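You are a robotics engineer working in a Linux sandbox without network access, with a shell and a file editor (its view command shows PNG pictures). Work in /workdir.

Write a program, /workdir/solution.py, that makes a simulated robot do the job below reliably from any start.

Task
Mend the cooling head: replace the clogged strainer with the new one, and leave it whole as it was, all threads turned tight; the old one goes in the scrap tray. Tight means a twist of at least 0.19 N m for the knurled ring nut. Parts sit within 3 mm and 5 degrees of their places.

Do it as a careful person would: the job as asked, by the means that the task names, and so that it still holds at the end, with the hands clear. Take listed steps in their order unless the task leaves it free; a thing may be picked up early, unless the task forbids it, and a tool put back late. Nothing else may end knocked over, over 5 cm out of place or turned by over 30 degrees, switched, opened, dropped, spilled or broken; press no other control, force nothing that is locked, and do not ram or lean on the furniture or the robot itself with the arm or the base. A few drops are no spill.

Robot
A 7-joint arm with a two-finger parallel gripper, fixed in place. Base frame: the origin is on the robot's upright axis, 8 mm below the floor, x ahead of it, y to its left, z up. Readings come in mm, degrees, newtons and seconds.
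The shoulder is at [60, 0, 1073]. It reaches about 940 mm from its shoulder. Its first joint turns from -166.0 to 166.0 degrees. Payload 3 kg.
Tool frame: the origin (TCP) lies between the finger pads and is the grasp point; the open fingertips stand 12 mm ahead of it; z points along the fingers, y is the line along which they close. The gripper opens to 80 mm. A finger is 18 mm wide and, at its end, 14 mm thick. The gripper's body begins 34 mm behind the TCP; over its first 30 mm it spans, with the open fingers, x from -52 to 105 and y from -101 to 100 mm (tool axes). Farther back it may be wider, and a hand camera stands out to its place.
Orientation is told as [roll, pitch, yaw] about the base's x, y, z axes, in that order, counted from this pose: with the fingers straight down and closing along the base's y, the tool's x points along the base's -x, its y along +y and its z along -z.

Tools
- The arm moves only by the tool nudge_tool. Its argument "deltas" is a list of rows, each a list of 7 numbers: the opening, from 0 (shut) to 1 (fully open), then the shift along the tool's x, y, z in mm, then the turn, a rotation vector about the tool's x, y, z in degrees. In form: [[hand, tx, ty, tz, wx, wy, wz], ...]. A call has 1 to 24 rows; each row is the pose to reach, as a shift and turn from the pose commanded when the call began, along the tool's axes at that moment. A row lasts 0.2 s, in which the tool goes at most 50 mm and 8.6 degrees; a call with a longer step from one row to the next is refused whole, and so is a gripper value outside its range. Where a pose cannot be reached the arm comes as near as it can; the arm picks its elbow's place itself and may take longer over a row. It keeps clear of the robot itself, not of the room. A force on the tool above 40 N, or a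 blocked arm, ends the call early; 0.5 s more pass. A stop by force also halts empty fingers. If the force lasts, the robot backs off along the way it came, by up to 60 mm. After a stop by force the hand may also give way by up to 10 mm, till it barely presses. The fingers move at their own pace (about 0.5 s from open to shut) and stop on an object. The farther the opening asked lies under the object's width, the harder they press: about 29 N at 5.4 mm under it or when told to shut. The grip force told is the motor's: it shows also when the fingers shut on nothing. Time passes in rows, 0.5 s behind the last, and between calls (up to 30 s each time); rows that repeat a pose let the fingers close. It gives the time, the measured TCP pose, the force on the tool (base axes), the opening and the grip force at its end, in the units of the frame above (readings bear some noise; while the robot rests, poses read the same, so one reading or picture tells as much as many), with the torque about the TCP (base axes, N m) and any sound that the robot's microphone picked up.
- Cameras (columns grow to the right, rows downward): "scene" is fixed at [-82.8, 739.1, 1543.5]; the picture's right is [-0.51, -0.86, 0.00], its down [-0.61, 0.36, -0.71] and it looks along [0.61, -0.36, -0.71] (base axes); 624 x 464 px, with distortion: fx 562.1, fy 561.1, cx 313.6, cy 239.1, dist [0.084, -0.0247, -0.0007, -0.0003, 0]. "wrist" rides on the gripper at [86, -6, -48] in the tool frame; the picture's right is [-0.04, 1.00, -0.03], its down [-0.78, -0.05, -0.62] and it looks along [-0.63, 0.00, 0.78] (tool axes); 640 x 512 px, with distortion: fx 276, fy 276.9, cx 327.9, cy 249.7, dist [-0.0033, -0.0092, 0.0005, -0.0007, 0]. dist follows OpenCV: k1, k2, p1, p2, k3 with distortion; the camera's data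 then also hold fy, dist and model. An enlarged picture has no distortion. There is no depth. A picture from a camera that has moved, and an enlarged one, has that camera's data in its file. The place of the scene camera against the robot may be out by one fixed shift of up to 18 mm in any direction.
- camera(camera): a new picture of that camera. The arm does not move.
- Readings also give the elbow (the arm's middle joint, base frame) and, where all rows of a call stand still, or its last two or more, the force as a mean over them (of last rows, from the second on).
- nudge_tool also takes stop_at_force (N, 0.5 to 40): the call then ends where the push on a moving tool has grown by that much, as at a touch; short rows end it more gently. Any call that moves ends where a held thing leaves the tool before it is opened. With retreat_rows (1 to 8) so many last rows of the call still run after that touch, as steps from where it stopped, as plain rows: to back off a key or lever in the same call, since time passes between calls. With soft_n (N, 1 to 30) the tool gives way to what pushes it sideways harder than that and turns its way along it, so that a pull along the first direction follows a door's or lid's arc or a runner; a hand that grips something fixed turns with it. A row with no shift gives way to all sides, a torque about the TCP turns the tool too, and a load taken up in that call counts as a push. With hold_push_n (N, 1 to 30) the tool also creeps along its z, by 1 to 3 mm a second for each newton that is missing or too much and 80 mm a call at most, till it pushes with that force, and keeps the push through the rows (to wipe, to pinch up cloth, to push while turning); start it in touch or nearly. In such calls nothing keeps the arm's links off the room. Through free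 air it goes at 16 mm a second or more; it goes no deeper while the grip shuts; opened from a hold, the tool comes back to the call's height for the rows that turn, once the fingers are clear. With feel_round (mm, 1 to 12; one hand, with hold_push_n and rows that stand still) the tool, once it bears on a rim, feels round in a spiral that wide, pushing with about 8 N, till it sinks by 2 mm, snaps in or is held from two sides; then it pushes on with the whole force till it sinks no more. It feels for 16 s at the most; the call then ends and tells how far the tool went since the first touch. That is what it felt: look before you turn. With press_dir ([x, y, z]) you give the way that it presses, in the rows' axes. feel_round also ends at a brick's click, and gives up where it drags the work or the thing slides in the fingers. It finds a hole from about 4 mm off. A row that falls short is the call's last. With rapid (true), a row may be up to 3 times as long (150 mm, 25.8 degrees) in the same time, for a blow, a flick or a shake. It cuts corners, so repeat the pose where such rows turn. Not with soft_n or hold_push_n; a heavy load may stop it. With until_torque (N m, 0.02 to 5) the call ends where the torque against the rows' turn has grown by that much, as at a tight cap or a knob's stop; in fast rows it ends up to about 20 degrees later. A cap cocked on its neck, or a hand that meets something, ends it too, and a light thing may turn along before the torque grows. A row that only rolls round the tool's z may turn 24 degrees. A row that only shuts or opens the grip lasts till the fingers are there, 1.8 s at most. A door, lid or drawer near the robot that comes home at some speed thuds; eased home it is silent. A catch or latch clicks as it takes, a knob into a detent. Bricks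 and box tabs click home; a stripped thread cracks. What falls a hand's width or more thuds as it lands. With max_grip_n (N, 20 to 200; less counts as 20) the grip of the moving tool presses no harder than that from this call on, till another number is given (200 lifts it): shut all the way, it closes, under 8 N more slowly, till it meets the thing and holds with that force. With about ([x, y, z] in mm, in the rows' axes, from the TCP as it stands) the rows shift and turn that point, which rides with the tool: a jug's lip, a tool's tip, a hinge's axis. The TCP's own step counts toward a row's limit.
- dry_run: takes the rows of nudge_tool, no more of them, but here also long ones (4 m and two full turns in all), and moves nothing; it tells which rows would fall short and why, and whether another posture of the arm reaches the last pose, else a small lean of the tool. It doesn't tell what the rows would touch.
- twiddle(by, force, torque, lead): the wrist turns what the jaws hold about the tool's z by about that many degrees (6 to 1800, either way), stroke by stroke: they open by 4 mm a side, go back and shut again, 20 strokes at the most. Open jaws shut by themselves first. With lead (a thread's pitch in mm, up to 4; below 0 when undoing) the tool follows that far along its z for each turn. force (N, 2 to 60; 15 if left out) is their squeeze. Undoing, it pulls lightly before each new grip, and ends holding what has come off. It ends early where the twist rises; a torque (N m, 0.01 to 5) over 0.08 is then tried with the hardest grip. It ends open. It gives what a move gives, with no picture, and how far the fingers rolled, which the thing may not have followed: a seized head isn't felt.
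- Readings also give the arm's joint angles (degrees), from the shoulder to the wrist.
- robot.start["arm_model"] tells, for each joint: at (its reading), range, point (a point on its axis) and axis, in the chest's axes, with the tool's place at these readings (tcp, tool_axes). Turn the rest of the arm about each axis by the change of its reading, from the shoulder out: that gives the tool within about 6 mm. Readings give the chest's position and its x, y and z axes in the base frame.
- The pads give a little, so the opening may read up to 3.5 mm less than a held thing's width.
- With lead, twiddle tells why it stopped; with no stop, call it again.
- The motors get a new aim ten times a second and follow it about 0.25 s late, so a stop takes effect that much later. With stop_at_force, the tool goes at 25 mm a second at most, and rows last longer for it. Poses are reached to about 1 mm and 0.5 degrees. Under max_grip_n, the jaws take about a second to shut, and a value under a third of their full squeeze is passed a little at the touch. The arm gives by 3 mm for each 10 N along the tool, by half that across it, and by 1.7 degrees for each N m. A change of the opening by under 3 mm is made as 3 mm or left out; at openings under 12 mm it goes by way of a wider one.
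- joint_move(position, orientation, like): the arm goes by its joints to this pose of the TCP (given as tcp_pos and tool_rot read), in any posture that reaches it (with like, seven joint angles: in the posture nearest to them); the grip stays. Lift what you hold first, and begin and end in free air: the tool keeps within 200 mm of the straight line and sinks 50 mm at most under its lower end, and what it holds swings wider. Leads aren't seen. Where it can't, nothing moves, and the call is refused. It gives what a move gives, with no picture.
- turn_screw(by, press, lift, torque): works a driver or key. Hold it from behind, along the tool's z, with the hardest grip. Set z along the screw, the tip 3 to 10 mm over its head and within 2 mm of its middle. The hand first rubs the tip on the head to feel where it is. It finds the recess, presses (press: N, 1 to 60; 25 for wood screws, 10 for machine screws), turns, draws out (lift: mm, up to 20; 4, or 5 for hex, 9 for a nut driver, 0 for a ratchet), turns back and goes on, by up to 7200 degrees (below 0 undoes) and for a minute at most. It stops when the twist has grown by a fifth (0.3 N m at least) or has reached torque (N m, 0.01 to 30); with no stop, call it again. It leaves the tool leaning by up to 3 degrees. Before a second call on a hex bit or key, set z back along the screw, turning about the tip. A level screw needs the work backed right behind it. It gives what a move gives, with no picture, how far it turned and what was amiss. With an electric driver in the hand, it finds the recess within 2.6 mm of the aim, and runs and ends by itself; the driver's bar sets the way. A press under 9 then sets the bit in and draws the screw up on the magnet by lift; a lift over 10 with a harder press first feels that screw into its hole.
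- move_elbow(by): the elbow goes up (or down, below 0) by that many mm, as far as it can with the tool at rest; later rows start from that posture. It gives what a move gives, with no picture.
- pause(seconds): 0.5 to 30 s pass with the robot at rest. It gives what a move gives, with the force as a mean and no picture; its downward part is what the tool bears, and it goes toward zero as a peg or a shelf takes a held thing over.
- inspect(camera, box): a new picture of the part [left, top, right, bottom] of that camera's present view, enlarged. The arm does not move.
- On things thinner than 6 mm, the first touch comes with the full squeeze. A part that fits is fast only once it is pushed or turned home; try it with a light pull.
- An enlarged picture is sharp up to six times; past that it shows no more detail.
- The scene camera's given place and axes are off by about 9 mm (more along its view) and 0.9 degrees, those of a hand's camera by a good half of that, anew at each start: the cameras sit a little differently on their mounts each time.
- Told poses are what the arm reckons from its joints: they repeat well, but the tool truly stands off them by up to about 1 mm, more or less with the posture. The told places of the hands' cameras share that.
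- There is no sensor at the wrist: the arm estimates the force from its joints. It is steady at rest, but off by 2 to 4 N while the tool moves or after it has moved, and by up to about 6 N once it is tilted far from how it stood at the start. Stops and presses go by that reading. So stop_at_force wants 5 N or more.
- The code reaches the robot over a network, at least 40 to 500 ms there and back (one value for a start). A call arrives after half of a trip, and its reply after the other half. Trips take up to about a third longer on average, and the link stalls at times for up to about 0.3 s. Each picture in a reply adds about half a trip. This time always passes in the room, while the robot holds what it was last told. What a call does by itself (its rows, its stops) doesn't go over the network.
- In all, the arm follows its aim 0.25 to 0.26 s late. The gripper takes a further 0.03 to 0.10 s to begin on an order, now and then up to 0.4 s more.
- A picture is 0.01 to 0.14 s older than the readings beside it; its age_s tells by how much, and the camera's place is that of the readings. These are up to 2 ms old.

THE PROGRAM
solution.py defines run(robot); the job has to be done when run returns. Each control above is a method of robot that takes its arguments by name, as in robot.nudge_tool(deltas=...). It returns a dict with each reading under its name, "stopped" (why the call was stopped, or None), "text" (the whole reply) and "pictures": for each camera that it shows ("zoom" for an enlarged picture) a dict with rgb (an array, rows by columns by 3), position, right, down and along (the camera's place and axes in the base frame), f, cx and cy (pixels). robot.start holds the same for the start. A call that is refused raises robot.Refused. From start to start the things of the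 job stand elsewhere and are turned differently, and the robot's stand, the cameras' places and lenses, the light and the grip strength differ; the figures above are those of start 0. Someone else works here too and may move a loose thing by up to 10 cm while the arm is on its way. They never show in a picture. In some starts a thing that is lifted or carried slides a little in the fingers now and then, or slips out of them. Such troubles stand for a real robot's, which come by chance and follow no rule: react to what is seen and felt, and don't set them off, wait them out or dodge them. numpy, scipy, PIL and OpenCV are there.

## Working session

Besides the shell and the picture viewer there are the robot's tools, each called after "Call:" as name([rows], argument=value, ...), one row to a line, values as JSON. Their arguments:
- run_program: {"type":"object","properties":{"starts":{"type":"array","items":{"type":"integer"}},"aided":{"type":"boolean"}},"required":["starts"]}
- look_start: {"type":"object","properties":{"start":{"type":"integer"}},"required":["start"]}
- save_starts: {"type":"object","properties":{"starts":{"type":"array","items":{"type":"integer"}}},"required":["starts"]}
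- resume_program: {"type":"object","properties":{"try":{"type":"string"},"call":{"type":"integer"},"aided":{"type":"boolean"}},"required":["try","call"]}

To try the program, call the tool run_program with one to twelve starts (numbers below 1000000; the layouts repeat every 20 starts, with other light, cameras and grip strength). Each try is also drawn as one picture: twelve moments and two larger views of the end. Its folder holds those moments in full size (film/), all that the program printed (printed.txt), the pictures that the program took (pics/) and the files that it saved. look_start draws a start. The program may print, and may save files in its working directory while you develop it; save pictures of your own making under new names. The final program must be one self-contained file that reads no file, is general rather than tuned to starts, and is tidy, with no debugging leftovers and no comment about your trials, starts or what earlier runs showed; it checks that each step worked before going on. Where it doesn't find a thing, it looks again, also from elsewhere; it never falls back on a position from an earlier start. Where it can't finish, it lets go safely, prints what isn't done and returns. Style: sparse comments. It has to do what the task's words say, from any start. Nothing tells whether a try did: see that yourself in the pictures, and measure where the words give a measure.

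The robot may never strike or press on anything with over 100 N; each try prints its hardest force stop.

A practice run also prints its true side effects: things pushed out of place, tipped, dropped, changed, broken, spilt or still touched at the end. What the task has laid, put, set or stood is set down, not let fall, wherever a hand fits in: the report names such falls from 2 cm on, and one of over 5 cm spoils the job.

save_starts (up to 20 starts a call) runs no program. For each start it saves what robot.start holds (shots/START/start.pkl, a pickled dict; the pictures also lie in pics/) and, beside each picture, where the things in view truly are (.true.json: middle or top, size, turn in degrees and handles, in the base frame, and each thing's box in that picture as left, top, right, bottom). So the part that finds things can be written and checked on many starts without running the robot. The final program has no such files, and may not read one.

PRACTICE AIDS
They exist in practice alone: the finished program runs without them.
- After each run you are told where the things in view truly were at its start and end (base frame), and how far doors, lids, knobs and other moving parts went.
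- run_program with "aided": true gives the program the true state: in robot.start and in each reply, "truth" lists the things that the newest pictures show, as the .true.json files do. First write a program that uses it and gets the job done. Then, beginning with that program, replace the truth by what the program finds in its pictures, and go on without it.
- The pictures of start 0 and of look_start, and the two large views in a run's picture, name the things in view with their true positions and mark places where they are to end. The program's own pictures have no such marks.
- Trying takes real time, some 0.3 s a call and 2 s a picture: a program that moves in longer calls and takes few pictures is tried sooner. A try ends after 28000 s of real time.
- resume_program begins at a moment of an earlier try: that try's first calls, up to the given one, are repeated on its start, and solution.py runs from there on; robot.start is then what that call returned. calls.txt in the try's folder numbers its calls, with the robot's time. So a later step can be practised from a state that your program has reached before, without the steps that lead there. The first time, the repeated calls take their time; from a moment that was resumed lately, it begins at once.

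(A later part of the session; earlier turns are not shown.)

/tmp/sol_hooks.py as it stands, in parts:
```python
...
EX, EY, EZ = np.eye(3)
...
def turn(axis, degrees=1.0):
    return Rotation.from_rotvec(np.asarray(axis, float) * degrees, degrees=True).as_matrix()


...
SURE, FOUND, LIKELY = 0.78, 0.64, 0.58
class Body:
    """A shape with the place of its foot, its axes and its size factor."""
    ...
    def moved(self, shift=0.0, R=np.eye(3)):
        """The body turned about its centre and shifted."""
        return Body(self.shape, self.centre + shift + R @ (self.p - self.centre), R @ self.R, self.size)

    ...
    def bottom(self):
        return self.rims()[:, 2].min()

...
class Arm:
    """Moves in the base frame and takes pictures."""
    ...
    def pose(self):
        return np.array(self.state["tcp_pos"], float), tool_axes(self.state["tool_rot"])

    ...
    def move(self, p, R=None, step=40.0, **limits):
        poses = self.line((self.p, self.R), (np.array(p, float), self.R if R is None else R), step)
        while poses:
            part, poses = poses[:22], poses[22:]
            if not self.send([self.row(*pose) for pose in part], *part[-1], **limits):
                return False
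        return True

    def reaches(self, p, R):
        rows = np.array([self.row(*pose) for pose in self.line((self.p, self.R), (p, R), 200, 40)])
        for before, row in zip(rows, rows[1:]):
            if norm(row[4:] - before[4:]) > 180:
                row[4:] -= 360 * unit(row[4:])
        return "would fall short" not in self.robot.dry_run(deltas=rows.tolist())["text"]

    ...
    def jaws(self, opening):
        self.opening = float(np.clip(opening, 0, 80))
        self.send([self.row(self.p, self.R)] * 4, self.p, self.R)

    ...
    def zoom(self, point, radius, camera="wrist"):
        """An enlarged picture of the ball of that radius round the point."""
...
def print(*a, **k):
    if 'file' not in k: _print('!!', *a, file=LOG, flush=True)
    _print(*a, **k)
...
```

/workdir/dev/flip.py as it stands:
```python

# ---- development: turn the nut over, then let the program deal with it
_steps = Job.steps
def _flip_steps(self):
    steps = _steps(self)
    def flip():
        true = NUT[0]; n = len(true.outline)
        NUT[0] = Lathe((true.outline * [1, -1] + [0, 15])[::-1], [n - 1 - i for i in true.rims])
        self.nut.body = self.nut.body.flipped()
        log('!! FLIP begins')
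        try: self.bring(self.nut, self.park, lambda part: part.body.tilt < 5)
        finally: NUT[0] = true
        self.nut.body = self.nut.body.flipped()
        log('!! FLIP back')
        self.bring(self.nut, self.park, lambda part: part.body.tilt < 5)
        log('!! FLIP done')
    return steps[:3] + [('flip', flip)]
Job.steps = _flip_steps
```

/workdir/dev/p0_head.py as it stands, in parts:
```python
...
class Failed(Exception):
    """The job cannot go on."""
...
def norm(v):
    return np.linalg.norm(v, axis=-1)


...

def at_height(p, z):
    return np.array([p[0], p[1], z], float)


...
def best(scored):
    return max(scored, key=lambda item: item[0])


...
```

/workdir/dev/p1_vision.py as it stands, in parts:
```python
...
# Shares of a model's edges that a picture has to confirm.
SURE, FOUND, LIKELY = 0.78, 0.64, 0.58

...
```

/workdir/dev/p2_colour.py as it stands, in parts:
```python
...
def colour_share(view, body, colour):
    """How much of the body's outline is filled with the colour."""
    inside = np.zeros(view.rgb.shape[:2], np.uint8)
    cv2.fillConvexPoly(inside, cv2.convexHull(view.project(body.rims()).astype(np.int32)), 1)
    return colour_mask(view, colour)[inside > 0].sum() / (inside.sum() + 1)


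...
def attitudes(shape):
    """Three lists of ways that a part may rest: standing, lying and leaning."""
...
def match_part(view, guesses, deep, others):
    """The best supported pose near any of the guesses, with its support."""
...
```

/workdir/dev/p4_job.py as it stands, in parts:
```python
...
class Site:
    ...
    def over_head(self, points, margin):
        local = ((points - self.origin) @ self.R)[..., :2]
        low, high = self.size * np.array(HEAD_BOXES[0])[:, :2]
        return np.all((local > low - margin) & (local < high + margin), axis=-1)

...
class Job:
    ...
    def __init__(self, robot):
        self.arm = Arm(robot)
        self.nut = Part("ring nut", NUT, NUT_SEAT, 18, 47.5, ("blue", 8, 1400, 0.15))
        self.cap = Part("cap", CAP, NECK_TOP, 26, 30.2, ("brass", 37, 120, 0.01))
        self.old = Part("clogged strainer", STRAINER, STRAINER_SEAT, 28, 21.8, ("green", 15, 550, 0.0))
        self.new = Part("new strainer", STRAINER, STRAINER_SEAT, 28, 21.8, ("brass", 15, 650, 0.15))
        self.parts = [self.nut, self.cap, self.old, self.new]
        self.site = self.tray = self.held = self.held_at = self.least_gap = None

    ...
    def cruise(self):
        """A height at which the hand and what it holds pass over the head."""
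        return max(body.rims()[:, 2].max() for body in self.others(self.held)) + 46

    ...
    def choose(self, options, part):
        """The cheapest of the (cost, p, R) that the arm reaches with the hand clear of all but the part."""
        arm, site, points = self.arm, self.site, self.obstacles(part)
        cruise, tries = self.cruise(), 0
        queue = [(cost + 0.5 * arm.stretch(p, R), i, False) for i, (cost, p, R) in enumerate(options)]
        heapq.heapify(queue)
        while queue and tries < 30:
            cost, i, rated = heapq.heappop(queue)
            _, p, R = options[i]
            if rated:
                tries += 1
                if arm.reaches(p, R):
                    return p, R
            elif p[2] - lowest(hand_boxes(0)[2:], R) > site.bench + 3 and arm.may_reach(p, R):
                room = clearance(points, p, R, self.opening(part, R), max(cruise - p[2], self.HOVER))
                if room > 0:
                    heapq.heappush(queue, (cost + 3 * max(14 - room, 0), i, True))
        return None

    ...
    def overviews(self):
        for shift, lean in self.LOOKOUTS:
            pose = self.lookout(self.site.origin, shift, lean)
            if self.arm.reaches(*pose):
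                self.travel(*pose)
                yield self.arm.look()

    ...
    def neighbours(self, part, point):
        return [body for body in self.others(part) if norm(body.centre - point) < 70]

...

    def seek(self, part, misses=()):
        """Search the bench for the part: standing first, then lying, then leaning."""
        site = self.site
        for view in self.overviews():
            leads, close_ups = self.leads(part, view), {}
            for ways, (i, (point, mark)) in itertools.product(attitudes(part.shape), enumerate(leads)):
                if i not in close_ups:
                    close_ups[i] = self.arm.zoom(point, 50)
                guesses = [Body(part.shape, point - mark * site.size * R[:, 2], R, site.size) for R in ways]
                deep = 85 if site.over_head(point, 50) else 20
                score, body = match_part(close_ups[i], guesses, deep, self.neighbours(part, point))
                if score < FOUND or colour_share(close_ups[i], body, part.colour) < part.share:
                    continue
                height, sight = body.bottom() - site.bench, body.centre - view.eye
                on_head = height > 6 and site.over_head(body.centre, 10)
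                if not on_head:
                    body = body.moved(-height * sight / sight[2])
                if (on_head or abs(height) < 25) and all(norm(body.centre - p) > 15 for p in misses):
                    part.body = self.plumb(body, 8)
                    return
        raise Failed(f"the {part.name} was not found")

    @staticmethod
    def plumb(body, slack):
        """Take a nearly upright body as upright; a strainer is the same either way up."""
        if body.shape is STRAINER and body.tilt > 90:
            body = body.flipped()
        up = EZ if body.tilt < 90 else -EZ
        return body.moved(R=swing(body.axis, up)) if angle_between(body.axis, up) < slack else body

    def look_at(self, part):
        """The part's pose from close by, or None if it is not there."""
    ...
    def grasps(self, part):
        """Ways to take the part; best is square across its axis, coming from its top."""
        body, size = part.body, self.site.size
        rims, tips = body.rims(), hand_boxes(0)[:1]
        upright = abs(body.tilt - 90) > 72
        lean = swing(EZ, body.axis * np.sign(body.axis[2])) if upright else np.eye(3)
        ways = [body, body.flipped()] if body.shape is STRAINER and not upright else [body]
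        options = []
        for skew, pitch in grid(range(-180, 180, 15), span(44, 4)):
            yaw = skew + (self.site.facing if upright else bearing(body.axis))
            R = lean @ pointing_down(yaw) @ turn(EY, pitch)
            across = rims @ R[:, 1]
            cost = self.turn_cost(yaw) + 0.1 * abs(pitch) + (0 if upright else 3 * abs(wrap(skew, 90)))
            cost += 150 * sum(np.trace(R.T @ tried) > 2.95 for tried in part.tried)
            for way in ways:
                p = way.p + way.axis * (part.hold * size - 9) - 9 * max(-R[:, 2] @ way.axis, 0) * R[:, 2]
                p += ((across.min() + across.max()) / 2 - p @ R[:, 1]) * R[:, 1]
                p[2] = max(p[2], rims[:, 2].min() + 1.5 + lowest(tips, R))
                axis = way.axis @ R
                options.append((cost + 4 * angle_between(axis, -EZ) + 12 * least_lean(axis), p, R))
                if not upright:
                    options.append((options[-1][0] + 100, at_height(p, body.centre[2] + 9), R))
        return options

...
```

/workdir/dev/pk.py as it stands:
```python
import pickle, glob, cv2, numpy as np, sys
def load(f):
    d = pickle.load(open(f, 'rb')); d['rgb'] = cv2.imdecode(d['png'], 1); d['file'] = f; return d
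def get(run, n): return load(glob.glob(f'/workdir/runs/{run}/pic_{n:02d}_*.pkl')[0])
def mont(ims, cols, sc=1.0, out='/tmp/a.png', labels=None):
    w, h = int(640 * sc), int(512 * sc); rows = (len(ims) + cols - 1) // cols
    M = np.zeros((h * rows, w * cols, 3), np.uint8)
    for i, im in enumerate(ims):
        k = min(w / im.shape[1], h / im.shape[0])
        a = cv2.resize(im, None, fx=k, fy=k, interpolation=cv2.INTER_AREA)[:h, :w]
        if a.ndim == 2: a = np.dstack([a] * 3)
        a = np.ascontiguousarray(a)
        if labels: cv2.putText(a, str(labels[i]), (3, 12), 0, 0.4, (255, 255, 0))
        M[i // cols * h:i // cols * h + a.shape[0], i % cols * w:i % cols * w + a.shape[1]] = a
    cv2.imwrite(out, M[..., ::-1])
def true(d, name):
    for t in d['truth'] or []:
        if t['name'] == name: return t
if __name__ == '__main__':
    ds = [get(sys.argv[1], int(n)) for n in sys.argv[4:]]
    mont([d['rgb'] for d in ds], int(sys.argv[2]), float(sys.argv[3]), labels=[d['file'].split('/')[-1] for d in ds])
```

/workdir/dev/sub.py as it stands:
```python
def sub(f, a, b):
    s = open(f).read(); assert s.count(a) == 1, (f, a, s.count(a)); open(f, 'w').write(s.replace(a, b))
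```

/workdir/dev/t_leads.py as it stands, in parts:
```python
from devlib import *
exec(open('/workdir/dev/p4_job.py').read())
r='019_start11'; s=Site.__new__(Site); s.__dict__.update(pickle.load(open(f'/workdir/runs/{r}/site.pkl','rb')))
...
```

View /tmp/a.png

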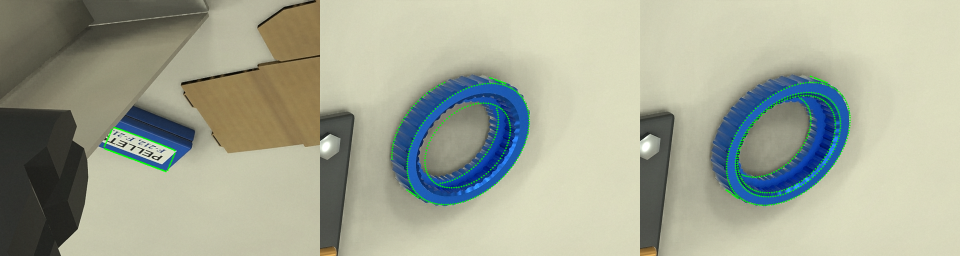

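```bash
cd /workdir/dev && python3 - <<'EOF'
from sub import sub
s=open('p4_job.py').read()
a=s.index('    def seek(self, part, misses=()):'); b=s.index('    @staticmethod\n    def plumb')
s=s[:a]+'''    def sightings(self, part, view):
        """Poses of the part that the view supports, with their scores: standing first, then lying, then leaning."""
        site, leads, close_ups = self.site, self.leads(part, view), {}
        for ways, (i, (point, mark)) in itertools.product(attitudes(part.shape), enumerate(leads)):
            if i not in close_ups:
                close_ups[i] = self.arm.zoom(point, 50)
            guesses = [Body(part.shape, point - mark * site.size * R[:, 2], R, site.size) for R in ways]
            deep = 85 if site.over_head(point, 50) else 20
            score, body = match_part(close_ups[i], guesses, deep, self.neighbours(part, point))
            if score < LIKELY or colour_share(close_ups[i], body, part.colour) < part.share:
                continue
            height, sight = body.bottom() - site.bench, body.centre - view.eye
            if 6 < height < 125 and site.over_head(body.centre, 10):
                yield score, body
            elif abs(height) < 25:
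                yield score, body.moved(-height * sight / sight[2])

    def seek(self, part, misses=()):
        """Search the bench for the part; a doubtful sighting waits for a second view."""
        found = []
        for n, view in enumerate(self.overviews()):
            for score, body in self.sightings(part, view):
                if all(norm(body.centre - miss) > 15 for miss in misses):
                    found.append((score, body))
                    if score > FOUND:
                        break
            if found and (n > 0 or best(found)[0] > FOUND):
                part.body = self.plumb(best(found)[1], 8)
                return
        raise Failed(f"the {part.name} was not found")

'''+s[b:]
open('p4_job.py','w').write(s)
sub('p4_job.py','("blue", 8, 1400, 0.15)','("blue", 8, 1400, 0.33)')
sub('p4_job.py','("brass", 15, 650, 0.15)','("brass", 15, 650, 0.2)')
sub('p0_head.py','0.78, 0.64, 0.58','0.78, 0.64, 0.58') if False else None
sub('p4_job.py','''        cruise, tries = self.cruise(), 0
''','''        cruise, too_far = self.cruise(), []
''')
sub('p4_job.py','''        while queue and tries < 30:
            cost, i, rated = heapq.heappop(queue)
            _, p, R = options[i]
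            if rated:
                tries += 1
                if arm.reaches(p, R):
                    return p, R
''','''        while queue and len(too_far) < 45:
            cost, i, rated = heapq.heappop(queue)
            _, p, R = options[i]
            if count_alike(R, too_far) > 2:
                continue
            if rated:
                if arm.reaches(p, R):
                    return p, R
                too_far.append(R)
''')
sub('p4_job.py','''150 * sum(np.trace(R.T @ tried) > 2.95 for tried in part.tried)''','''150 * count_alike(R, part.tried)''')
sub('p4_job.py','''if score < LIKELY or colour_share''','''if score < LIKELY - 0.04 or colour_share''')
sub('p0_head.py','''def at_height(p, z):''','''def count_alike(R, others):
    """How many of the other orientations lie within about 13 degrees of R."""
    return sum(np.trace(R.T @ other) > 2.95 for other in others)


def at_height(p, z):''')
EOF
./build hooks.py flip.py
```

```text
(no output)
```

Call:
run_program(starts=[9], aided=true)

```text
start 9: the program ran to its end; ended at 557 s after 339 calls; force stops 0; side effects: none; picture: runs/022_start9/film.png
truly, at the start (base frame, mm): new strainer middle [494.0, 301.0, 734.0], turned 153.0 degrees; water cap middle [475.0, 434.0, 816.0], turned -32.0 degrees; knurled ring nut middle [475.0, 434.0, 796.0], turned -32.0 degrees; scrap tray top [626.0, 292.0, 722.0], turned 149.0 degrees; leaflet middle [248.0, 740.0, 851.0], turned -24.0 degrees
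truly, at the end (base frame, mm): new strainer middle [494.0, 301.0, 734.0], turned 153.0 degrees; water cap middle [324.0, 404.0, 741.0], turned -32.0 degrees; knurled ring nut middle [397.0, 352.0, 726.0], turned 111.0 degrees; clogged strainer middle [475.0, 434.0, 796.0], turned -32.0 degrees; scrap tray top [626.0, 292.0, 722.0], turned 149.0 degrees; scrap tray middle [626.0, 292.0, 732.0], turned 149.0 degrees; brown mailer tuck flap middle [567.0, 560.0, 720.0], turned to -0.0 degrees (shut 90.0, open 0.0)
truly, parts that move: brown mailer tuck flap turns from 90 (shut) to 0 (open) degrees: -0 at the start, -0 to -0 on the way, -0 at the end; brown mailer lid turns from 90 (shut) to 0 (open) degrees: -0 at the start, -0 to -0 on the way, -0 at the end; brown mailer right lid wing turns from 90 (shut) to 0 (open) degrees: 0 at the start, 0 to 0 on the way, 0 at the end; brown mailer left lid wing turns from 90 (shut) to 0 (open) degrees: 0 at the start, 0 to 0 on the way, 0 at the end; brown mailer back wall turns from 90 (shut) to 0 (open) degrees: -0 at the start, -0 to -0 on the way, -0 at the end; brown mailer right back ear turns from 90 (shut) to 0 (open) degrees: 0 at the start, 0 to 0 on the way, 0 at the end; brown mailer left back ear turns from 90 (shut) to 0 (open) degrees: 0 at the start, 0 to 0 on the way, 0 at the end; brown mailer right outer wall turns from 90 (shut) to 0 (open) degrees: -0 at the start, -0 to -0 on the way, -0 at the end
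Done: the new strainer is in, the head is closed and tight, the old strainer is in the tray.
```

```bash
cd /workdir/dev && ./build hooks.py
```

```text
(no output)
```

Call:
run_program(starts=[100,101,102,103,104,105,106,107,108,109])

```text
start 100: the program ran to its end; ended at 454 s after 269 calls; force stops 0; side effects: none; picture: runs/023_start100/film.png
truly, at the start (base frame, mm): new strainer middle [743.0, 298.0, 743.0], turned 171.0 degrees; water cap middle [651.0, 318.0, 821.0], turned -57.0 degrees; knurled ring nut middle [651.0, 318.0, 801.0], turned -57.0 degrees; scrap tray top [685.0, 175.0, 732.0], turned -121.0 degrees; scrap tray middle [685.0, 175.0, 741.0], turned -121.0 degrees
truly, at the end (base frame, mm): water cap middle [650.0, 318.0, 821.0], turned -57.0 degrees; knurled ring nut middle [651.0, 318.0, 801.0], turned -156.0 degrees; clogged strainer middle [683.0, 174.0, 747.0], turned -57.0 degrees; scrap tray top [686.0, 175.0, 732.0], turned -121.0 degrees; scrap tray middle [686.0, 175.0, 741.0], turned -121.0 degrees; brown mailer tuck flap middle [821.0, 394.0, 729.0], turned to -0.0 degrees (shut 90.0, open 0.0)
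truly, parts that move: brown mailer tuck flap turns from 90 (shut) to 0 (open) degrees: -0 at the start, -0 to -0 on the way, -0 at the end; brown mailer right lid wing turns from 90 (shut) to 0 (open) degrees: 0 at the start, 0 to 0 on the way, 0 at the end; brown mailer lid turns from 90 (shut) to 0 (open) degrees: -0 at the start, -0 to -0 on the way, -0 at the end; brown mailer left lid wing turns from 90 (shut) to 0 (open) degrees: 0 at the start, 0 to 0 on the way, 0 at the end; brown mailer right back ear turns from 90 (shut) to 0 (open) degrees: 0 at the start, 0 to 0 on the way, 0 at the end; brown mailer back wall turns from 90 (shut) to 0 (open) degrees: -0 at the start, -0 to -0 on the way, -0 at the end; brown mailer left back ear turns from 90 (shut) to 0 (open) degrees: 0 at the start, 0 to 0 on the way, 0 at the end; brown mailer right outer wall turns from 90 (shut) to 0 (open) degrees: -0 at the start, -0 to -0 on the way, -0 at the end
Done: the new strainer is in, the head is closed and tight, the old strainer is in the tray.

start 101: the program ran to its end; ended at 518 s after 368 calls; force stops 0; side effects: none; picture: runs/023_start101/film.png
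truly, at the start (base frame, mm): new strainer middle [596.0, 221.0, 733.0], turned 13.0 degrees; water cap middle [597.0, 341.0, 814.0], turned -46.0 degrees; knurled ring nut middle [597.0, 341.0, 794.0], turned -46.0 degrees; scrap tray top [785.0, 146.0, 721.0], turned -60.0 degrees
truly, at the end (base frame, mm): water cap middle [597.0, 341.0, 814.0], turned -46.0 degrees; knurled ring nut middle [597.0, 341.0, 794.0], turned 169.0 degrees; clogged strainer middle [784.0, 147.0, 736.0], turned -60.0 degrees; scrap tray top [785.0, 146.0, 721.0], turned -60.0 degrees; brown mailer tuck flap middle [702.0, 474.0, 718.0], turned to -0.0 degrees (shut 90.0, open 0.0)
truly, parts that move: brown mailer tuck flap turns from 90 (shut) to 0 (open) degrees: -0 at the start, -0 to -0 on the way, -0 at the end; brown mailer lid turns from 90 (shut) to 0 (open) degrees: -0 at the start, -0 to -0 on the way, -0 at the end; brown mailer left lid wing turns from 90 (shut) to 0 (open) degrees: 0 at the start, 0 to 0 on the way, 0 at the end; brown mailer right lid wing turns from 90 (shut) to 0 (open) degrees: 0 at the start, 0 to 0 on the way, 0 at the end; brown mailer back wall turns from 90 (shut) to 0 (open) degrees: -0 at the start, -0 to -0 on the way, -0 at the end; brown mailer left back ear turns from 90 (shut) to 0 (open) degrees: 0 at the start, 0 to 0 on the way, 0 at the end; brown mailer right back ear turns from 90 (shut) to 0 (open) degrees: 0 at the start, 0 to 0 on the way, 0 at the end; brown mailer right outer wall turns from 90 (shut) to 0 (open) degrees: -0 at the start, -0 to -0 on the way, -0 at the end
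Done: the new strainer is in, the head is closed and tight, the old strainer is in the tray.

start 102: the program ran to its end; ended at 485 s after 339 calls; force stops 0; side effects: none; picture: runs/023_start102/film.png
truly, at the start (base frame, mm): new strainer middle [659.0, 473.0, 740.0], turned -103.0 degrees; water cap middle [514.0, 510.0, 820.0], turned -32.0 degrees; knurled ring nut middle [514.0, 510.0, 800.0], turned -32.0 degrees; scrap tray top [717.0, 380.0, 728.0], turned -40.0 degrees
truly, at the end (base frame, mm): water cap middle [514.0, 510.0, 820.0], turned -32.0 degrees; knurled ring nut middle [514.0, 510.0, 800.0], turned -56.0 degrees; clogged strainer middle [715.0, 381.0, 744.0], turned -32.0 degrees; scrap tray top [718.0, 381.0, 728.0], turned -40.0 degrees; brown mailer tuck flap middle [582.0, 641.0, 726.0], turned to -0.0 degrees (shut 90.0, open 0.0); scrap tray middle [718.0, 381.0, 738.0], turned -40.0 degrees
truly, parts that move: brown mailer tuck flap turns from 90 (shut) to 0 (open) degrees: -0 at the start, -0 to -0 on the way, -0 at the end; brown mailer lid turns from 90 (shut) to 0 (open) degrees: -0 at the start, -0 to -0 on the way, -0 at the end; brown mailer left lid wing turns from 90 (shut) to 0 (open) degrees: 0 at the start, 0 to 0 on the way, 0 at the end; brown mailer right lid wing turns from 90 (shut) to 0 (open) degrees: 0 at the start, 0 to 0 on the way, 0 at the end; brown mailer back wall turns from 90 (shut) to 0 (open) degrees: -0 at the start, -0 to -0 on the way, -0 at the end; brown mailer left back ear turns from 90 (shut) to 0 (open) degrees: 0 at the start, 0 to 0 on the way, 0 at the end; brown mailer right back ear turns from 90 (shut) to 0 (open) degrees: 0 at the start, 0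 to 0 on the way, 0 at the end; brown mailer right outer wall turns from 90 (shut) to 0 (open) degrees: -0 at the start, -0 to -0 on the way, -0 at the end
Done: the new strainer is in, the head is closed and tight, the old strainer is in the tray.

start 103: the program ran to its end; ended at 900 s after 315 calls; force stops 0; side effects: none; picture: runs/023_start103/film.png
truly, at the start (base frame, mm): new strainer middle [840.0, -66.0, 743.0], turned 79.0 degrees; water cap middle [767.0, 9.0, 823.0], turned -82.0 degrees; knurled ring nut middle [767.0, 9.0, 803.0], turned -82.0 degrees; scrap tray top [757.0, -214.0, 731.0], turned 88.0 degrees; scrap tray middle [757.0, -214.0, 741.0], turned 88.0 degrees
truly, at the end (base frame, mm): new strainer middle [840.0, -66.0, 743.0], turned 79.0 degrees; water cap middle [657.0, 60.0, 761.0], turned -80.0 degrees; knurled ring nut middle [677.0, -71.0, 735.0], turned -126.0 degrees; scrap tray top [757.0, -214.0, 731.0], turned 88.0 degrees; scrap tray middle [757.0, -214.0, 741.0], turned 88.0 degrees; brown mailer tuck flap middle [926.0, 41.0, 729.0], turned to -0.0 degrees (shut 90.0, open 0.0)
truly, parts that move: brown mailer tuck flap turns from 90 (shut) to 0 (open) degrees: -0 at the start, -0 to -0 on the way, -0 at the end; brown mailer lid turns from 90 (shut) to 0 (open) degrees: -0 at the start, -0 to -0 on the way, -0 at the end; brown mailer right lid wing turns from 90 (shut) to 0 (open) degrees: 0 at the start, 0 to 0 on the way, 0 at the end; brown mailer left lid wing turns from 90 (shut) to 0 (open) degrees: 0 at the start, 0 to 0 on the way, 0 at the end; brown mailer back wall turns from 90 (shut) to 0 (open) degrees: -0 at the start, -0 to -0 on the way, -0 at the end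; brown mailer right back ear turns from 90 (shut) to 0 (open) degrees: 0 at the start, 0 to 0 on the way, 0 at the end; brown mailer left back ear turns from 90 (shut) to 0 (open) degrees: 0 at the start, 0 to 0 on the way, 0 at the end; brown mailer right outer wall turns from 90 (shut) to 0 (open) degrees: -0 at the start, -0 to -0 on the way, -0 at the end
Stopped: the clogged strainer was not found. Not done: put the clogged strainer in the tray; fit the new strainer; refit the cap and tighten the ring nut.

start 104: the program ran to its end; ended at 472 s after 318 calls; force stops 0; side effects: none; picture: runs/023_start104/film.png
truly, at the start (base frame, mm): new strainer middle [602.0, 389.0, 738.0], turned 78.0 degrees; water cap middle [481.0, 426.0, 820.0], turned -41.0 degrees; knurled ring nut middle [481.0, 426.0, 800.0], turned -41.0 degrees; scrap tray top [659.0, 232.0, 727.0], turned -58.0 degrees
truly, at the end (base frame, mm): water cap middle [481.0, 426.0, 820.0], turned -41.0 degrees; knurled ring nut middle [481.0, 426.0, 800.0], turned -139.0 degrees; clogged strainer middle [657.0, 228.0, 742.0], turned -42.0 degrees; scrap tray top [660.0, 232.0, 727.0], turned -58.0 degrees; brown mailer tuck flap middle [598.0, 513.0, 724.0], turned to -0.0 degrees (shut 90.0, open 0.0); scrap tray middle [660.0, 232.0, 736.0], turned -58.0 degrees
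truly, parts that move: brown mailer tuck flap turns from 90 (shut) to 0 (open) degrees: -0 at the start, -0 to -0 on the way, -0 at the end; brown mailer lid turns from 90 (shut) to 0 (open) degrees: -0 at the start, -0 to -0 on the way, -0 at the end; brown mailer right lid wing turns from 90 (shut) to 0 (open) degrees: 0 at the start, 0 to 0 on the way, 0 at the end; brown mailer left lid wing turns from 90 (shut) to 0 (open) degrees: 0 at the start, 0 to 0 on the way, 0 at the end; brown mailer back wall turns from 90 (shut) to 0 (open) degrees: -0 at the start, -0 to -0 on the way, -0 at the end; brown mailer right back ear turns from 90 (shut) to 0 (open) degrees: 0 at the start, 0 to 0 on the way, 0 at the end; brown mailer left back ear turns from 90 (shut) to 0 (open) degrees: 0 at the start, 0 to 0 on the way, 0 at the end; brown mailer right outer wall turns from 90 (shut) to 0 (open) degrees: -0 at the start, -0 to -0 on the way, -0 at the end
Done: the new strainer is in, the head is closed and tight, the old strainer is in the tray.

start 105: the program ran to its end; ended at 431 s after 288 calls; force stops 0; side effects: none; picture: runs/023_start105/film.png
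truly, at the start (base frame, mm): new strainer middle [244.0, 766.0, 745.0], turned 152.0 degrees; water cap middle [165.0, 699.0, 826.0], turned 0.0 degrees; knurled ring nut middle [165.0, 699.0, 806.0], turned 0.0 degrees; scrap tray top [320.0, 646.0, 733.0], turned 154.0 degrees; scrap tray middle [320.0, 646.0, 743.0], turned 154.0 degrees
truly, at the end (base frame, mm): water cap middle [165.0, 700.0, 826.0], turned -1.0 degrees; knurled ring nut middle [165.0, 699.0, 806.0], turned 4.0 degrees; clogged strainer middle [320.0, 644.0, 749.0], turned 0.0 degrees; scrap tray top [320.0, 646.0, 733.0], turned 154.0 degrees; scrap tray middle [320.0, 646.0, 743.0], turned 154.0 degrees; brown mailer tuck flap middle [220.0, 834.0, 731.0], turned to -0.0 degrees (shut 90.0, open 0.0); brown mailer right lid wing middle [106.0, 880.0, 731.0], turned to 0.0 degrees (shut 90.0, open 0.0)
truly, parts that move: brown mailer tuck flap turns from 90 (shut) to 0 (open) degrees: -0 at the start, -0 to -0 on the way, -0 at the end; brown mailer right lid wing turns from 90 (shut) to 0 (open) degrees: 0 at the start, 0 to 0 on the way, 0 at the end; brown mailer lid turns from 90 (shut) to 0 (open) degrees: -0 at the start, -0 to -0 on the way, -0 at the end; brown mailer left lid wing turns from 90 (shut) to 0 (open) degrees: 0 at the start, 0 to 0 on the way, 0 at the end; brown mailer right back ear turns from 90 (shut) to 0 (open) degrees: 0 at the start, 0 to 0 on the way, 0 at the end; brown mailer back wall turns from 90 (shut) to 0 (open) degrees: -0 at the start, -0 to -0 on the way, -0 at the end; brown mailer left back ear turns from 90 (shut) to 0 (open) degrees: 0 at the start, 0 to 0 on the way, 0 at the end; brown mailer right outer wall turns from 90 (shut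) to 0 (open) degrees: -0 at the start, -0 to -0 on the way, -0 at the end
Done: the new strainer is in, the head is closed and tight, the old strainer is in the tray.

start 106: the program ran to its end; ended at 472 s after 275 calls; force stops 0; side effects: none; picture: runs/023_start106/film.png
truly, at the start (base frame, mm): new strainer middle [531.0, 419.0, 732.0], turned 152.0 degrees; water cap middle [524.0, 539.0, 812.0], turned -39.0 degrees; knurled ring nut middle [524.0, 539.0, 792.0], turned -39.0 degrees; scrap tray top [690.0, 346.0, 721.0], turned 144.0 degrees
truly, at the end (base frame, mm): water cap middle [525.0, 539.0, 812.0], turned -39.0 degrees; knurled ring nut middle [524.0, 539.0, 792.0], turned 32.0 degrees; clogged strainer middle [689.0, 347.0, 736.0], turned -39.0 degrees; scrap tray top [690.0, 347.0, 721.0], turned 144.0 degrees; scrap tray middle [690.0, 347.0, 731.0], turned 144.0 degrees
truly, parts that move: brown mailer tuck flap turns from 90 (shut) to 0 (open) degrees: -0 at the start, -0 to -0 on the way, -0 at the end; brown mailer left lid wing turns from 90 (shut) to 0 (open) degrees: 0 at the start, 0 to 0 on the way, 0 at the end; brown mailer lid turns from 90 (shut) to 0 (open) degrees: -0 at the start, -0 to -0 on the way, -0 at the end; brown mailer left back ear turns from 90 (shut) to 0 (open) degrees: 0 at the start, 0 to 0 on the way, 0 at the end; brown mailer right lid wing turns from 90 (shut) to 0 (open) degrees: 0 at the start, 0 to 0 on the way, 0 at the end; brown mailer back wall turns from 90 (shut) to 0 (open) degrees: -0 at the start, -0 to -0 on the way, -0 at the end; brown mailer left wall top turns from 90 (shut) to 0 (open) degrees: 0 at the start, 0 to 0 on the way, 0 at the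 end; brown mailer left inner wall turns from 90 (shut) to 0 (open) degrees: 0 at the start, 0 to 0 on the way, 0 at the end
Done: the new strainer is in, the head is closed and tight, the old strainer is in the tray.

start 107: the program ran to its end; ended at 811 s after 411 calls; force stops 0; side effects: none; picture: runs/023_start107/film.png
truly, at the start (base frame, mm): new strainer middle [562.0, 205.0, 733.0], turned 19.0 degrees; water cap middle [638.0, 247.0, 814.0], turned -52.0 degrees; knurled ring nut middle [638.0, 247.0, 794.0], turned -52.0 degrees; scrap tray top [777.0, 32.0, 721.0], turned -35.0 degrees
truly, at the end (base frame, mm): water cap middle [638.0, 247.0, 814.0], turned -52.0 degrees; knurled ring nut middle [638.0, 247.0, 794.0], turned -122.0 degrees; clogged strainer middle [774.0, 32.0, 736.0], turned -57.0 degrees; scrap tray top [778.0, 32.0, 721.0], turned -35.0 degrees; scrap tray middle [778.0, 32.0, 730.0], turned -35.0 degrees
truly, parts that move: brown mailer tuck flap turns from 90 (shut) to 0 (open) degrees: -0 at the start, -0 to -0 on the way, -0 at the end; brown mailer lid turns from 90 (shut) to 0 (open) degrees: -0 at the start, -0 to -0 on the way, -0 at the end; brown mailer right lid wing turns from 90 (shut) to 0 (open) degrees: 0 at the start, 0 to 0 on the way, 0 at the end; brown mailer left lid wing turns from 90 (shut) to 0 (open) degrees: 0 at the start, 0 to 0 on the way, 0 at the end; brown mailer back wall turns from 90 (shut) to 0 (open) degrees: -0 at the start, -0 to -0 on the way, -0 at the end; brown mailer right back ear turns from 90 (shut) to 0 (open) degrees: 0 at the start, 0 to 0 on the way, 0 at the end; brown mailer left back ear turns from 90 (shut) to 0 (open) degrees: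 0 at the start, 0 to 0 on the way, 0 at the end; brown mailer left outer wall turns from 90 (shut) to 0 (open) degrees: -0 at the start, -0 to -0 on the way, -0 at the end
Trying again: the ring nut slipped out of the fingers.
Trying again: the cap slipped out of the fingers.
Trying again: the cap slipped out of the fingers.
Done: the new strainer is in, the head is closed and tight, the old strainer is in the tray.

start 108: the program ran to its end; ended at 554 s after 335 calls; force stops 0; side effects: none; picture: runs/023_start108/film.png
truly, at the start (base frame, mm): new strainer middle [753.0, 318.0, 735.0], turned -12.0 degrees; water cap middle [619.0, 394.0, 813.0], turned -42.0 degrees; knurled ring nut middle [619.0, 394.0, 793.0], turned -42.0 degrees; scrap tray top [800.0, 221.0, 724.0], turned -34.0 degrees
truly, at the end (base frame, mm): water cap middle [619.0, 394.0, 813.0], turned -42.0 degrees; knurled ring nut middle [619.0, 394.0, 793.0], turned 31.0 degrees; clogged strainer middle [802.0, 224.0, 739.0], turned -42.0 degrees; scrap tray top [800.0, 222.0, 724.0], turned -34.0 degrees; brown mailer tuck flap middle [689.0, 502.0, 722.0], turned to -0.0 degrees (shut 90.0, open 0.0); scrap tray middle [800.0, 222.0, 734.0], turned -34.0 degrees
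truly, parts that move: brown mailer tuck flap turns from 90 (shut) to 0 (open) degrees: -0 at the start, -0 to -0 on the way, -0 at the end; brown mailer lid turns from 90 (shut) to 0 (open) degrees: -0 at the start, -0 to -0 on the way, -0 at the end; brown mailer left lid wing turns from 90 (shut) to 0 (open) degrees: 0 at the start, 0 to 0 on the way, 0 at the end; brown mailer right lid wing turns from 90 (shut) to 0 (open) degrees: 0 at the start, 0 to 0 on the way, 0 at the end; brown mailer back wall turns from 90 (shut) to 0 (open) degrees: -0 at the start, -0 to -0 on the way, -0 at the end; brown mailer left back ear turns from 90 (shut) to 0 (open) degrees: 0 at the start, 0 to 0 on the way, 0 at the end; brown mailer right back ear turns from 90 (shut) to 0 (open) degrees: 0 at the start, 0 to 0 on the way, 0 at the end; brown mailer left outer wall turns from 90 (shut) to 0 (open) degrees: -0 at the start, -0 to -0 on the way, -0 at the end
Done: the new strainer is in, the head is closed and tight, the old strainer is in the tray.

start 109: the program ran to its end; ended at 522 s after 339 calls; force stops 0; side effects: none; picture: runs/023_start109/film.png
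truly, at the start (base frame, mm): new strainer middle [494.0, 301.0, 734.0], turned 153.0 degrees; water cap middle [475.0, 434.0, 816.0], turned -32.0 degrees; knurled ring nut middle [475.0, 434.0, 796.0], turned -32.0 degrees; scrap tray top [626.0, 292.0, 722.0], turned 149.0 degrees; scrap tray middle [626.0, 292.0, 732.0], turned 149.0 degrees
truly, at the end (base frame, mm): water cap middle [475.0, 434.0, 816.0], turned -32.0 degrees; knurled ring nut middle [475.0, 434.0, 796.0], turned -41.0 degrees; clogged strainer middle [627.0, 292.0, 738.0], turned -32.0 degrees; scrap tray top [626.0, 292.0, 722.0], turned 149.0 degrees; scrap tray middle [626.0, 292.0, 732.0], turned 149.0 degrees; brown mailer tuck flap middle [567.0, 560.0, 720.0], turned to -0.0 degrees (shut 90.0, open 0.0)
truly, parts that move: brown mailer tuck flap turns from 90 (shut) to 0 (open) degrees: -0 at the start, -0 to -0 on the way, -0 at the end; brown mailer lid turns from 90 (shut) to 0 (open) degrees: -0 at the start, -0 to -0 on the way, -0 at the end; brown mailer right lid wing turns from 90 (shut) to 0 (open) degrees: 0 at the start, 0 to 0 on the way, 0 at the end; brown mailer left lid wing turns from 90 (shut) to 0 (open) degrees: 0 at the start, 0 to 0 on the way, 0 at the end; brown mailer back wall turns from 90 (shut) to 0 (open) degrees: -0 at the start, -0 to -0 on the way, -0 at the end; brown mailer right back ear turns from 90 (shut) to 0 (open) degrees: 0 at the start, 0 to 0 on the way, 0 at the end; brown mailer left back ear turns from 90 (shut) to 0 (open) degrees: 0 at the start, 0 to 0 on the way, 0 at the end; brown mailer right outer wall turns from 90 (shut) to 0 (open) degrees: -0 at the start, -0 to -0 on the way, -0 at the end
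Done: the new strainer is in, the head is closed and tight, the old strainer is in the tray.
```

```bash
cd /workdir/dev && W=175 ./lg 023_start103 '' | awk '/off_head True/{n++} n>=1' | grep -v ' dry ' | sed -E 's/ t [0-9.]+ / /; s/\["stopped in row ([0-9]+).*/STOP \1/' | head -44
```

```text
> off_head True (0.0s)
> choose [766.92 9.72 828.26] [0. 0. 7.9] (0.0s)
 #100 locate/travel p [677.9 -70 892] rot [-0.1 0.1 7.9] F [0.8 0.6 -0.5] gap 58.4 0.0 
 #101 locate/travel p [767 9.5 891.6] rot [-0.2 0.4 7.9] F [-0.2 0.5 -0.2] gap 58.4 0.1 
 #102 locate/travel p [766.9 9.7 888.2] rot [-0.1 0.1 8] F [-0.3 0 1] gap 58.4 0.0 
 #103 locate/jaws p [766.9 9.5 888.2] rot [0.4 -0.1 8] F [-0.8 -0.3 1.3] gap 47.5 0.0 
 #104 pic 24 locate/look_at/zoom []
> match_level 0.81 <[766.68 11.02 823.68] bot 801.7 tilt 0.0 yaw 98.6> (0.5s)
> off_head False (0.0s)
 #105 pick p [767.3 10.8 880.4] rot [0.4 -0.1 8] F [0.6 0.5 2] gap 47.5 0.0 
 #106 pick p [766.4 11 827.7] rot [0.4 -0.1 7.9] F [1.2 -0.7 2.8] gap 47.5 0.1 
 #107 pick/grip/jaws p [766.5 11.1 827.9] rot [-0.1 0.1 7.9] F [0.6 -0.9 0.5] gap 30.6 25.0 
 #108 pick p [766.6 11.1 850.8] rot [-0.1 0.1 8] F [-0.3 0.1 -1.4] gap 30.6 24.8 
 #109 pic 25 look_in_hand/zoom []
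> match_held 0.83 <[766.95 10.96 846.7 ] bot 824.7 tilt 0.2 yaw 98.8> (0.4s)
> look_in_hand True (0.4s)
> choose [656.58 59.68 754.26] [-0. -0.1 7.9] (0.4s)
 #111 park/travel p [766.5 10.9 865.3] rot [-0.1 0.1 8] F [0.6 -0.4 -1.6] gap 30.6 24.8 
 #112 park/travel p [779.3 -76.7 865.2] rot [0 0.1 8] F [0.3 0.4 0.3] gap 30.6 24.9 
 #113 park/travel p [779.5 -77.4 810.2] rot [-0.1 0 7.9] F [1.1 -0.8 -0.5] gap 30.6 25.3 
 #114 park/travel p [707.2 -69.5 810.7] rot [-0.1 0.1 7.9] F [2.5 -1.1 -0.9] gap 30.6 25.0 
 #115 park/travel p [656.9 59.2 810.6] rot [0.2 -0.1 7.9] F [2.7 -1.3 0.4] gap 30.6 24.7 
 #116 pic 26 park/look []
> look_again True (0.1s)
 #117 park/set_down/travel p [657.1 59.6 776.5] rot [0.3 -0.2 7.9] F [0.6 -0.1 0.5] gap 30.6 24.6 
 #118 park/set_down/touch_down p [657.8 60 767.1] rot [0.3 -0.1 7.9] F [0.3 -0.9 1.7] gap 30.6 24.5 STOP 9
 #119 park/set_down/release/jaws p [656.9 60.3 767.1] rot [0.3 -0.1 7.9] F [0.5 -2.1 1.2] gap 41.5 0.0 
> choose [658.13 60.07 767.57] [0. 0. 7.9] (0.0s)
 #121 locate/travel p [656.5 60.3 827.4] rot [0.3 -0.2 7.9] F [-0.3 0.1 0.2] gap 41.5 0.1 
 #122 locate/travel p [658.2 59.9 828.1] rot [-0.2 0 7.9] F [-0.1 -0.6 -0.2] gap 41.5 0.1 
 #123 locate/jaws p [658.1 60 828] rot [-0.2 0 7.9] F [0 -0.4 -0.2] gap 47.5 0.1 
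 #124 pic 27 locate/look_at/zoom []
> match_level 0.77 <[657. 60.46 763. ] bot 741.0 tilt 0.0 yaw 103.2> (0.4s)
> match_part 0.80 <[657.61 60.51 761.99] bot 740.0 tilt 0.0 yaw 99.4> (0.3s)
> off_head True (0.0s)
> choose [766.89 9.88 817.83] [0. 0. 7.9] (0.1s)
 #126 locate/travel p [657.8 60.1 865.6] rot [-0.2 0 7.9] F [1 -0.1 1.6] gap 47.5 0.0 
 #127 locate/travel p [766.7 9.5 877.9] rot [-0.1 0.2 7.9] F [0.5 1 0.3] gap 47.5 0.0 
 #128 locate/jaws p [766.4 9.5 877.8] rot [-0.1 0.1 7.9] F [0.8 0.6 0.2] gap 32.5 0.0 
 #129 pic 28 locate/look_at/zoom []
> match_level 0.44 <[754.23 8.63 804.55] bot 789.2 tilt 0.0 yaw 97.9> (0.3s)
> match_part 0.45 <[759.49 9.21 796.14] bot 780.7 tilt 0.9 yaw 99.2> (1.2s)
> match_part 0.35 <[755.94 9.53 800.9 ] bot 784.8 tilt 4.8 yaw -7.7> (1.2s)
> match_part 0.44 <[753.85 7.99 812.87] bot 799.4 tilt 100.4 yaw -60.1> (2.0s)
```

```bash
cd /workdir/dev && python3 pk.py 023_start103 4 0.5 24 25 27 28; ls ../runs/023_start103/film | head -20
```

```text
00_0s.png
01_22s.png
02_50s.png
03_80s.png
04_104s.png
05_134s.png
06_165s.png
07_206s.png
08_320s.png
09_527s.png
10_711s.png
11_900s.png
```

View /tmp/a.png

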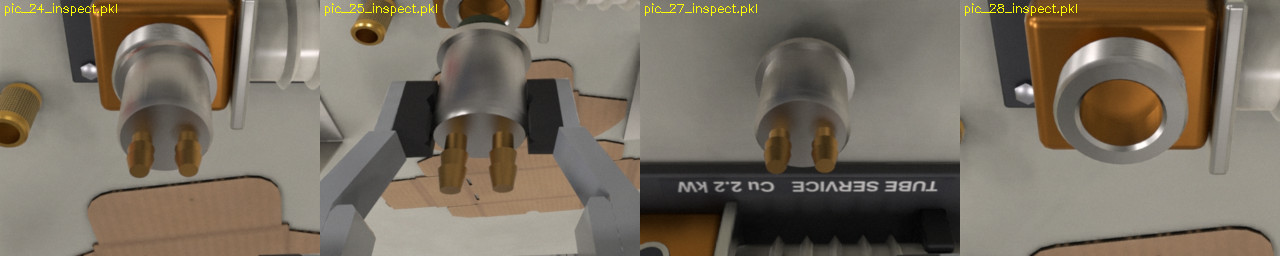

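```bash
cd /workdir/dev && cat > x_stuck.py <<'EOF'


def tell(robot, arm, tag):
    t = {}
    for cam in ('wrist', 'scene'):
        for k in robot.camera(camera=cam)['truth']: t[k['name'][:5]] = (k['centre'], k['yaw'], k['tilt'])
    print(tag, arm.state['tcp_pos'], 'F', arm.state['contact_force'], 'cap', t.get('water'), 'old', t.get('clogg'))

def run(robot):
    arm = Arm.__new__(Arm); arm.robot, arm.state = robot, robot.pause(seconds=0.5); arm.p, arm.R = arm.pose()
    arm.opening, arm.shoulder, arm.idle_twists = 47.5, np.array([60, 0, 1073.]), []
    tell(robot, arm, 'start')
    arm.move([766.68, 11.02, 880]); arm.move([766.68, 11.02, 828.2], stop_at_force=9); arm.jaws(0); tell(robot, arm, 'grip')
    arm.move(arm.p + 23 * EZ, step=5, stop_at_force=16); tell(robot, arm, 'lift')
    arm.move(arm.p - 20 * EZ, step=3, stop_at_force=10); tell(robot, arm, 'down')
    arm.move([766.92, 9.72, arm.p[2]], step=1); tell(robot, arm, 'centre')
    arm.move(arm.p + 20 * EZ, step=5, stop_at_force=16); tell(robot, arm, 'lift')
    arm.move(arm.p - 20 * EZ, step=3, stop_at_force=10); tell(robot, arm, 'down')
    c = arm.p.copy()
    for a in range(0, 450, 90): arm.move(c + turn(EZ, a) @ [2.5, 0, 0], step=1)
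    tell(robot, arm, 'stir')
    arm.move(c); arm.move(arm.p + 20 * EZ, step=5, stop_at_force=16); tell(robot, arm, 'lift')
EOF
./build x_stuck.py
```

```text
(no output)
```

Call:
resume_program(try="023_start103", call=103, aided=true)

```text
start 103: the program crashed; ended at 166 s after 2 calls; force stops 0; side effects: none; picture: runs/024_start103/film.png
truly, at the start (base frame, mm): new strainer middle [840.0, -66.0, 743.0], turned 79.0 degrees; water cap middle [767.0, 9.0, 823.0], turned -82.0 degrees; knurled ring nut middle [767.0, 9.0, 803.0], turned -82.0 degrees; scrap tray top [757.0, -214.0, 731.0], turned 88.0 degrees; scrap tray middle [757.0, -214.0, 741.0], turned 88.0 degrees
truly, at the end (base frame, mm): new strainer middle [840.0, -66.0, 743.0], turned 79.0 degrees; water cap middle [766.0, 10.0, 823.0], turned -81.0 degrees; knurled ring nut middle [677.0, -71.0, 735.0], turned -126.0 degrees; scrap tray top [757.0, -214.0, 731.0], turned 88.0 degrees; brown mailer tuck flap middle [926.0, 41.0, 729.0], turned to -0.0 degrees (shut 90.0, open 0.0); scrap tray middle [757.0, -214.0, 741.0], turned 88.0 degrees; brown mailer lid middle [1002.0, 63.0, 729.0], turned to -0.0 degrees (shut 90.0, open 0.0); brown mailer right lid wing middle [975.0, 154.0, 729.0], turned to 0.0 degrees (shut 90.0, open 0.0); brown mailer left lid wing middle [1028.0, -27.0, 729.0], turned to 0.0 degrees (shut 90.0, open 0.0); brown mailer back wall middle [1081.0, 86.0, 729.0], turned to -0.0 degrees (shut 90.0, open 0.0); brown mailer right back ear middle [1054.0, 186.0, 729.0], turned to 0.0 degrees (shut 90.0, open 0.0); brown mailer left back ear middle [1112.0, -13.0, 729.0], turned to 0.0 degrees (shut 90.0, open 0.0); leaflet middle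 [873.0, 379.0, 860.0], turned -75.0 degrees; leaflet middle [988.0, -343.0, 860.0], turned 98.0 degrees; brown mailer middle [1162.0, 110.0, 729.0], turned 106.0 degrees; brown mailer right outer wall middle [1131.0, 220.0, 729.0], turned to -0.0 degrees (shut 90.0, open 0.0)
truly, parts that move: brown mailer tuck flap turns from 90 (shut) to 0 (open) degrees: -0 at the start, -0 to -0 on the way, -0 at the end; brown mailer lid turns from 90 (shut) to 0 (open) degrees: -0 at the start, -0 to -0 on the way, -0 at the end; brown mailer right lid wing turns from 90 (shut) to 0 (open) degrees: 0 at the start, 0 to 0 on the way, 0 at the end; brown mailer left lid wing turns from 90 (shut) to 0 (open) degrees: 0 at the start, 0 to 0 on the way, 0 at the end; brown mailer back wall turns from 90 (shut) to 0 (open) degrees: -0 at the start, -0 to -0 on the way, -0 at the end; brown mailer right back ear turns from 90 (shut) to 0 (open) degrees: 0 at the start, 0 to 0 on the way, 0 at the end; brown mailer left back ear turns from 90 (shut) to 0 (open) degrees: 0 at the start, 0 to 0 on the way, 0 at the end; brown mailer right outer wall turns from 90 (shut) to 0 (open) degrees: -0 at the start, -0 to -0 on the way, -0 at the end
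Traceback (most recent call last):
  File "solution.py", line 1477, in run
    tell(robot, arm, 'start')
    ~~~~^^^^^^^^^^^^^^^^^^^^^
  File "solution.py", line 1471, in tell
    for k in robot.camera(camera=cam)['truth']: t[k['name'][:5]] = (k['centre'], k['yaw'], k['tilt'])
                                                                    ~^^^^^^^^^^
KeyError: 'centre'
```

```bash
cd /workdir/dev && sed -i "s/(k\['centre'\], k\['yaw'\], k\['tilt'\])/(k.get('centre'), k.get('yaw'), k.get('tilt'))/" x_stuck.py && ./build x_stuck.py
```

```text
(no output)
```

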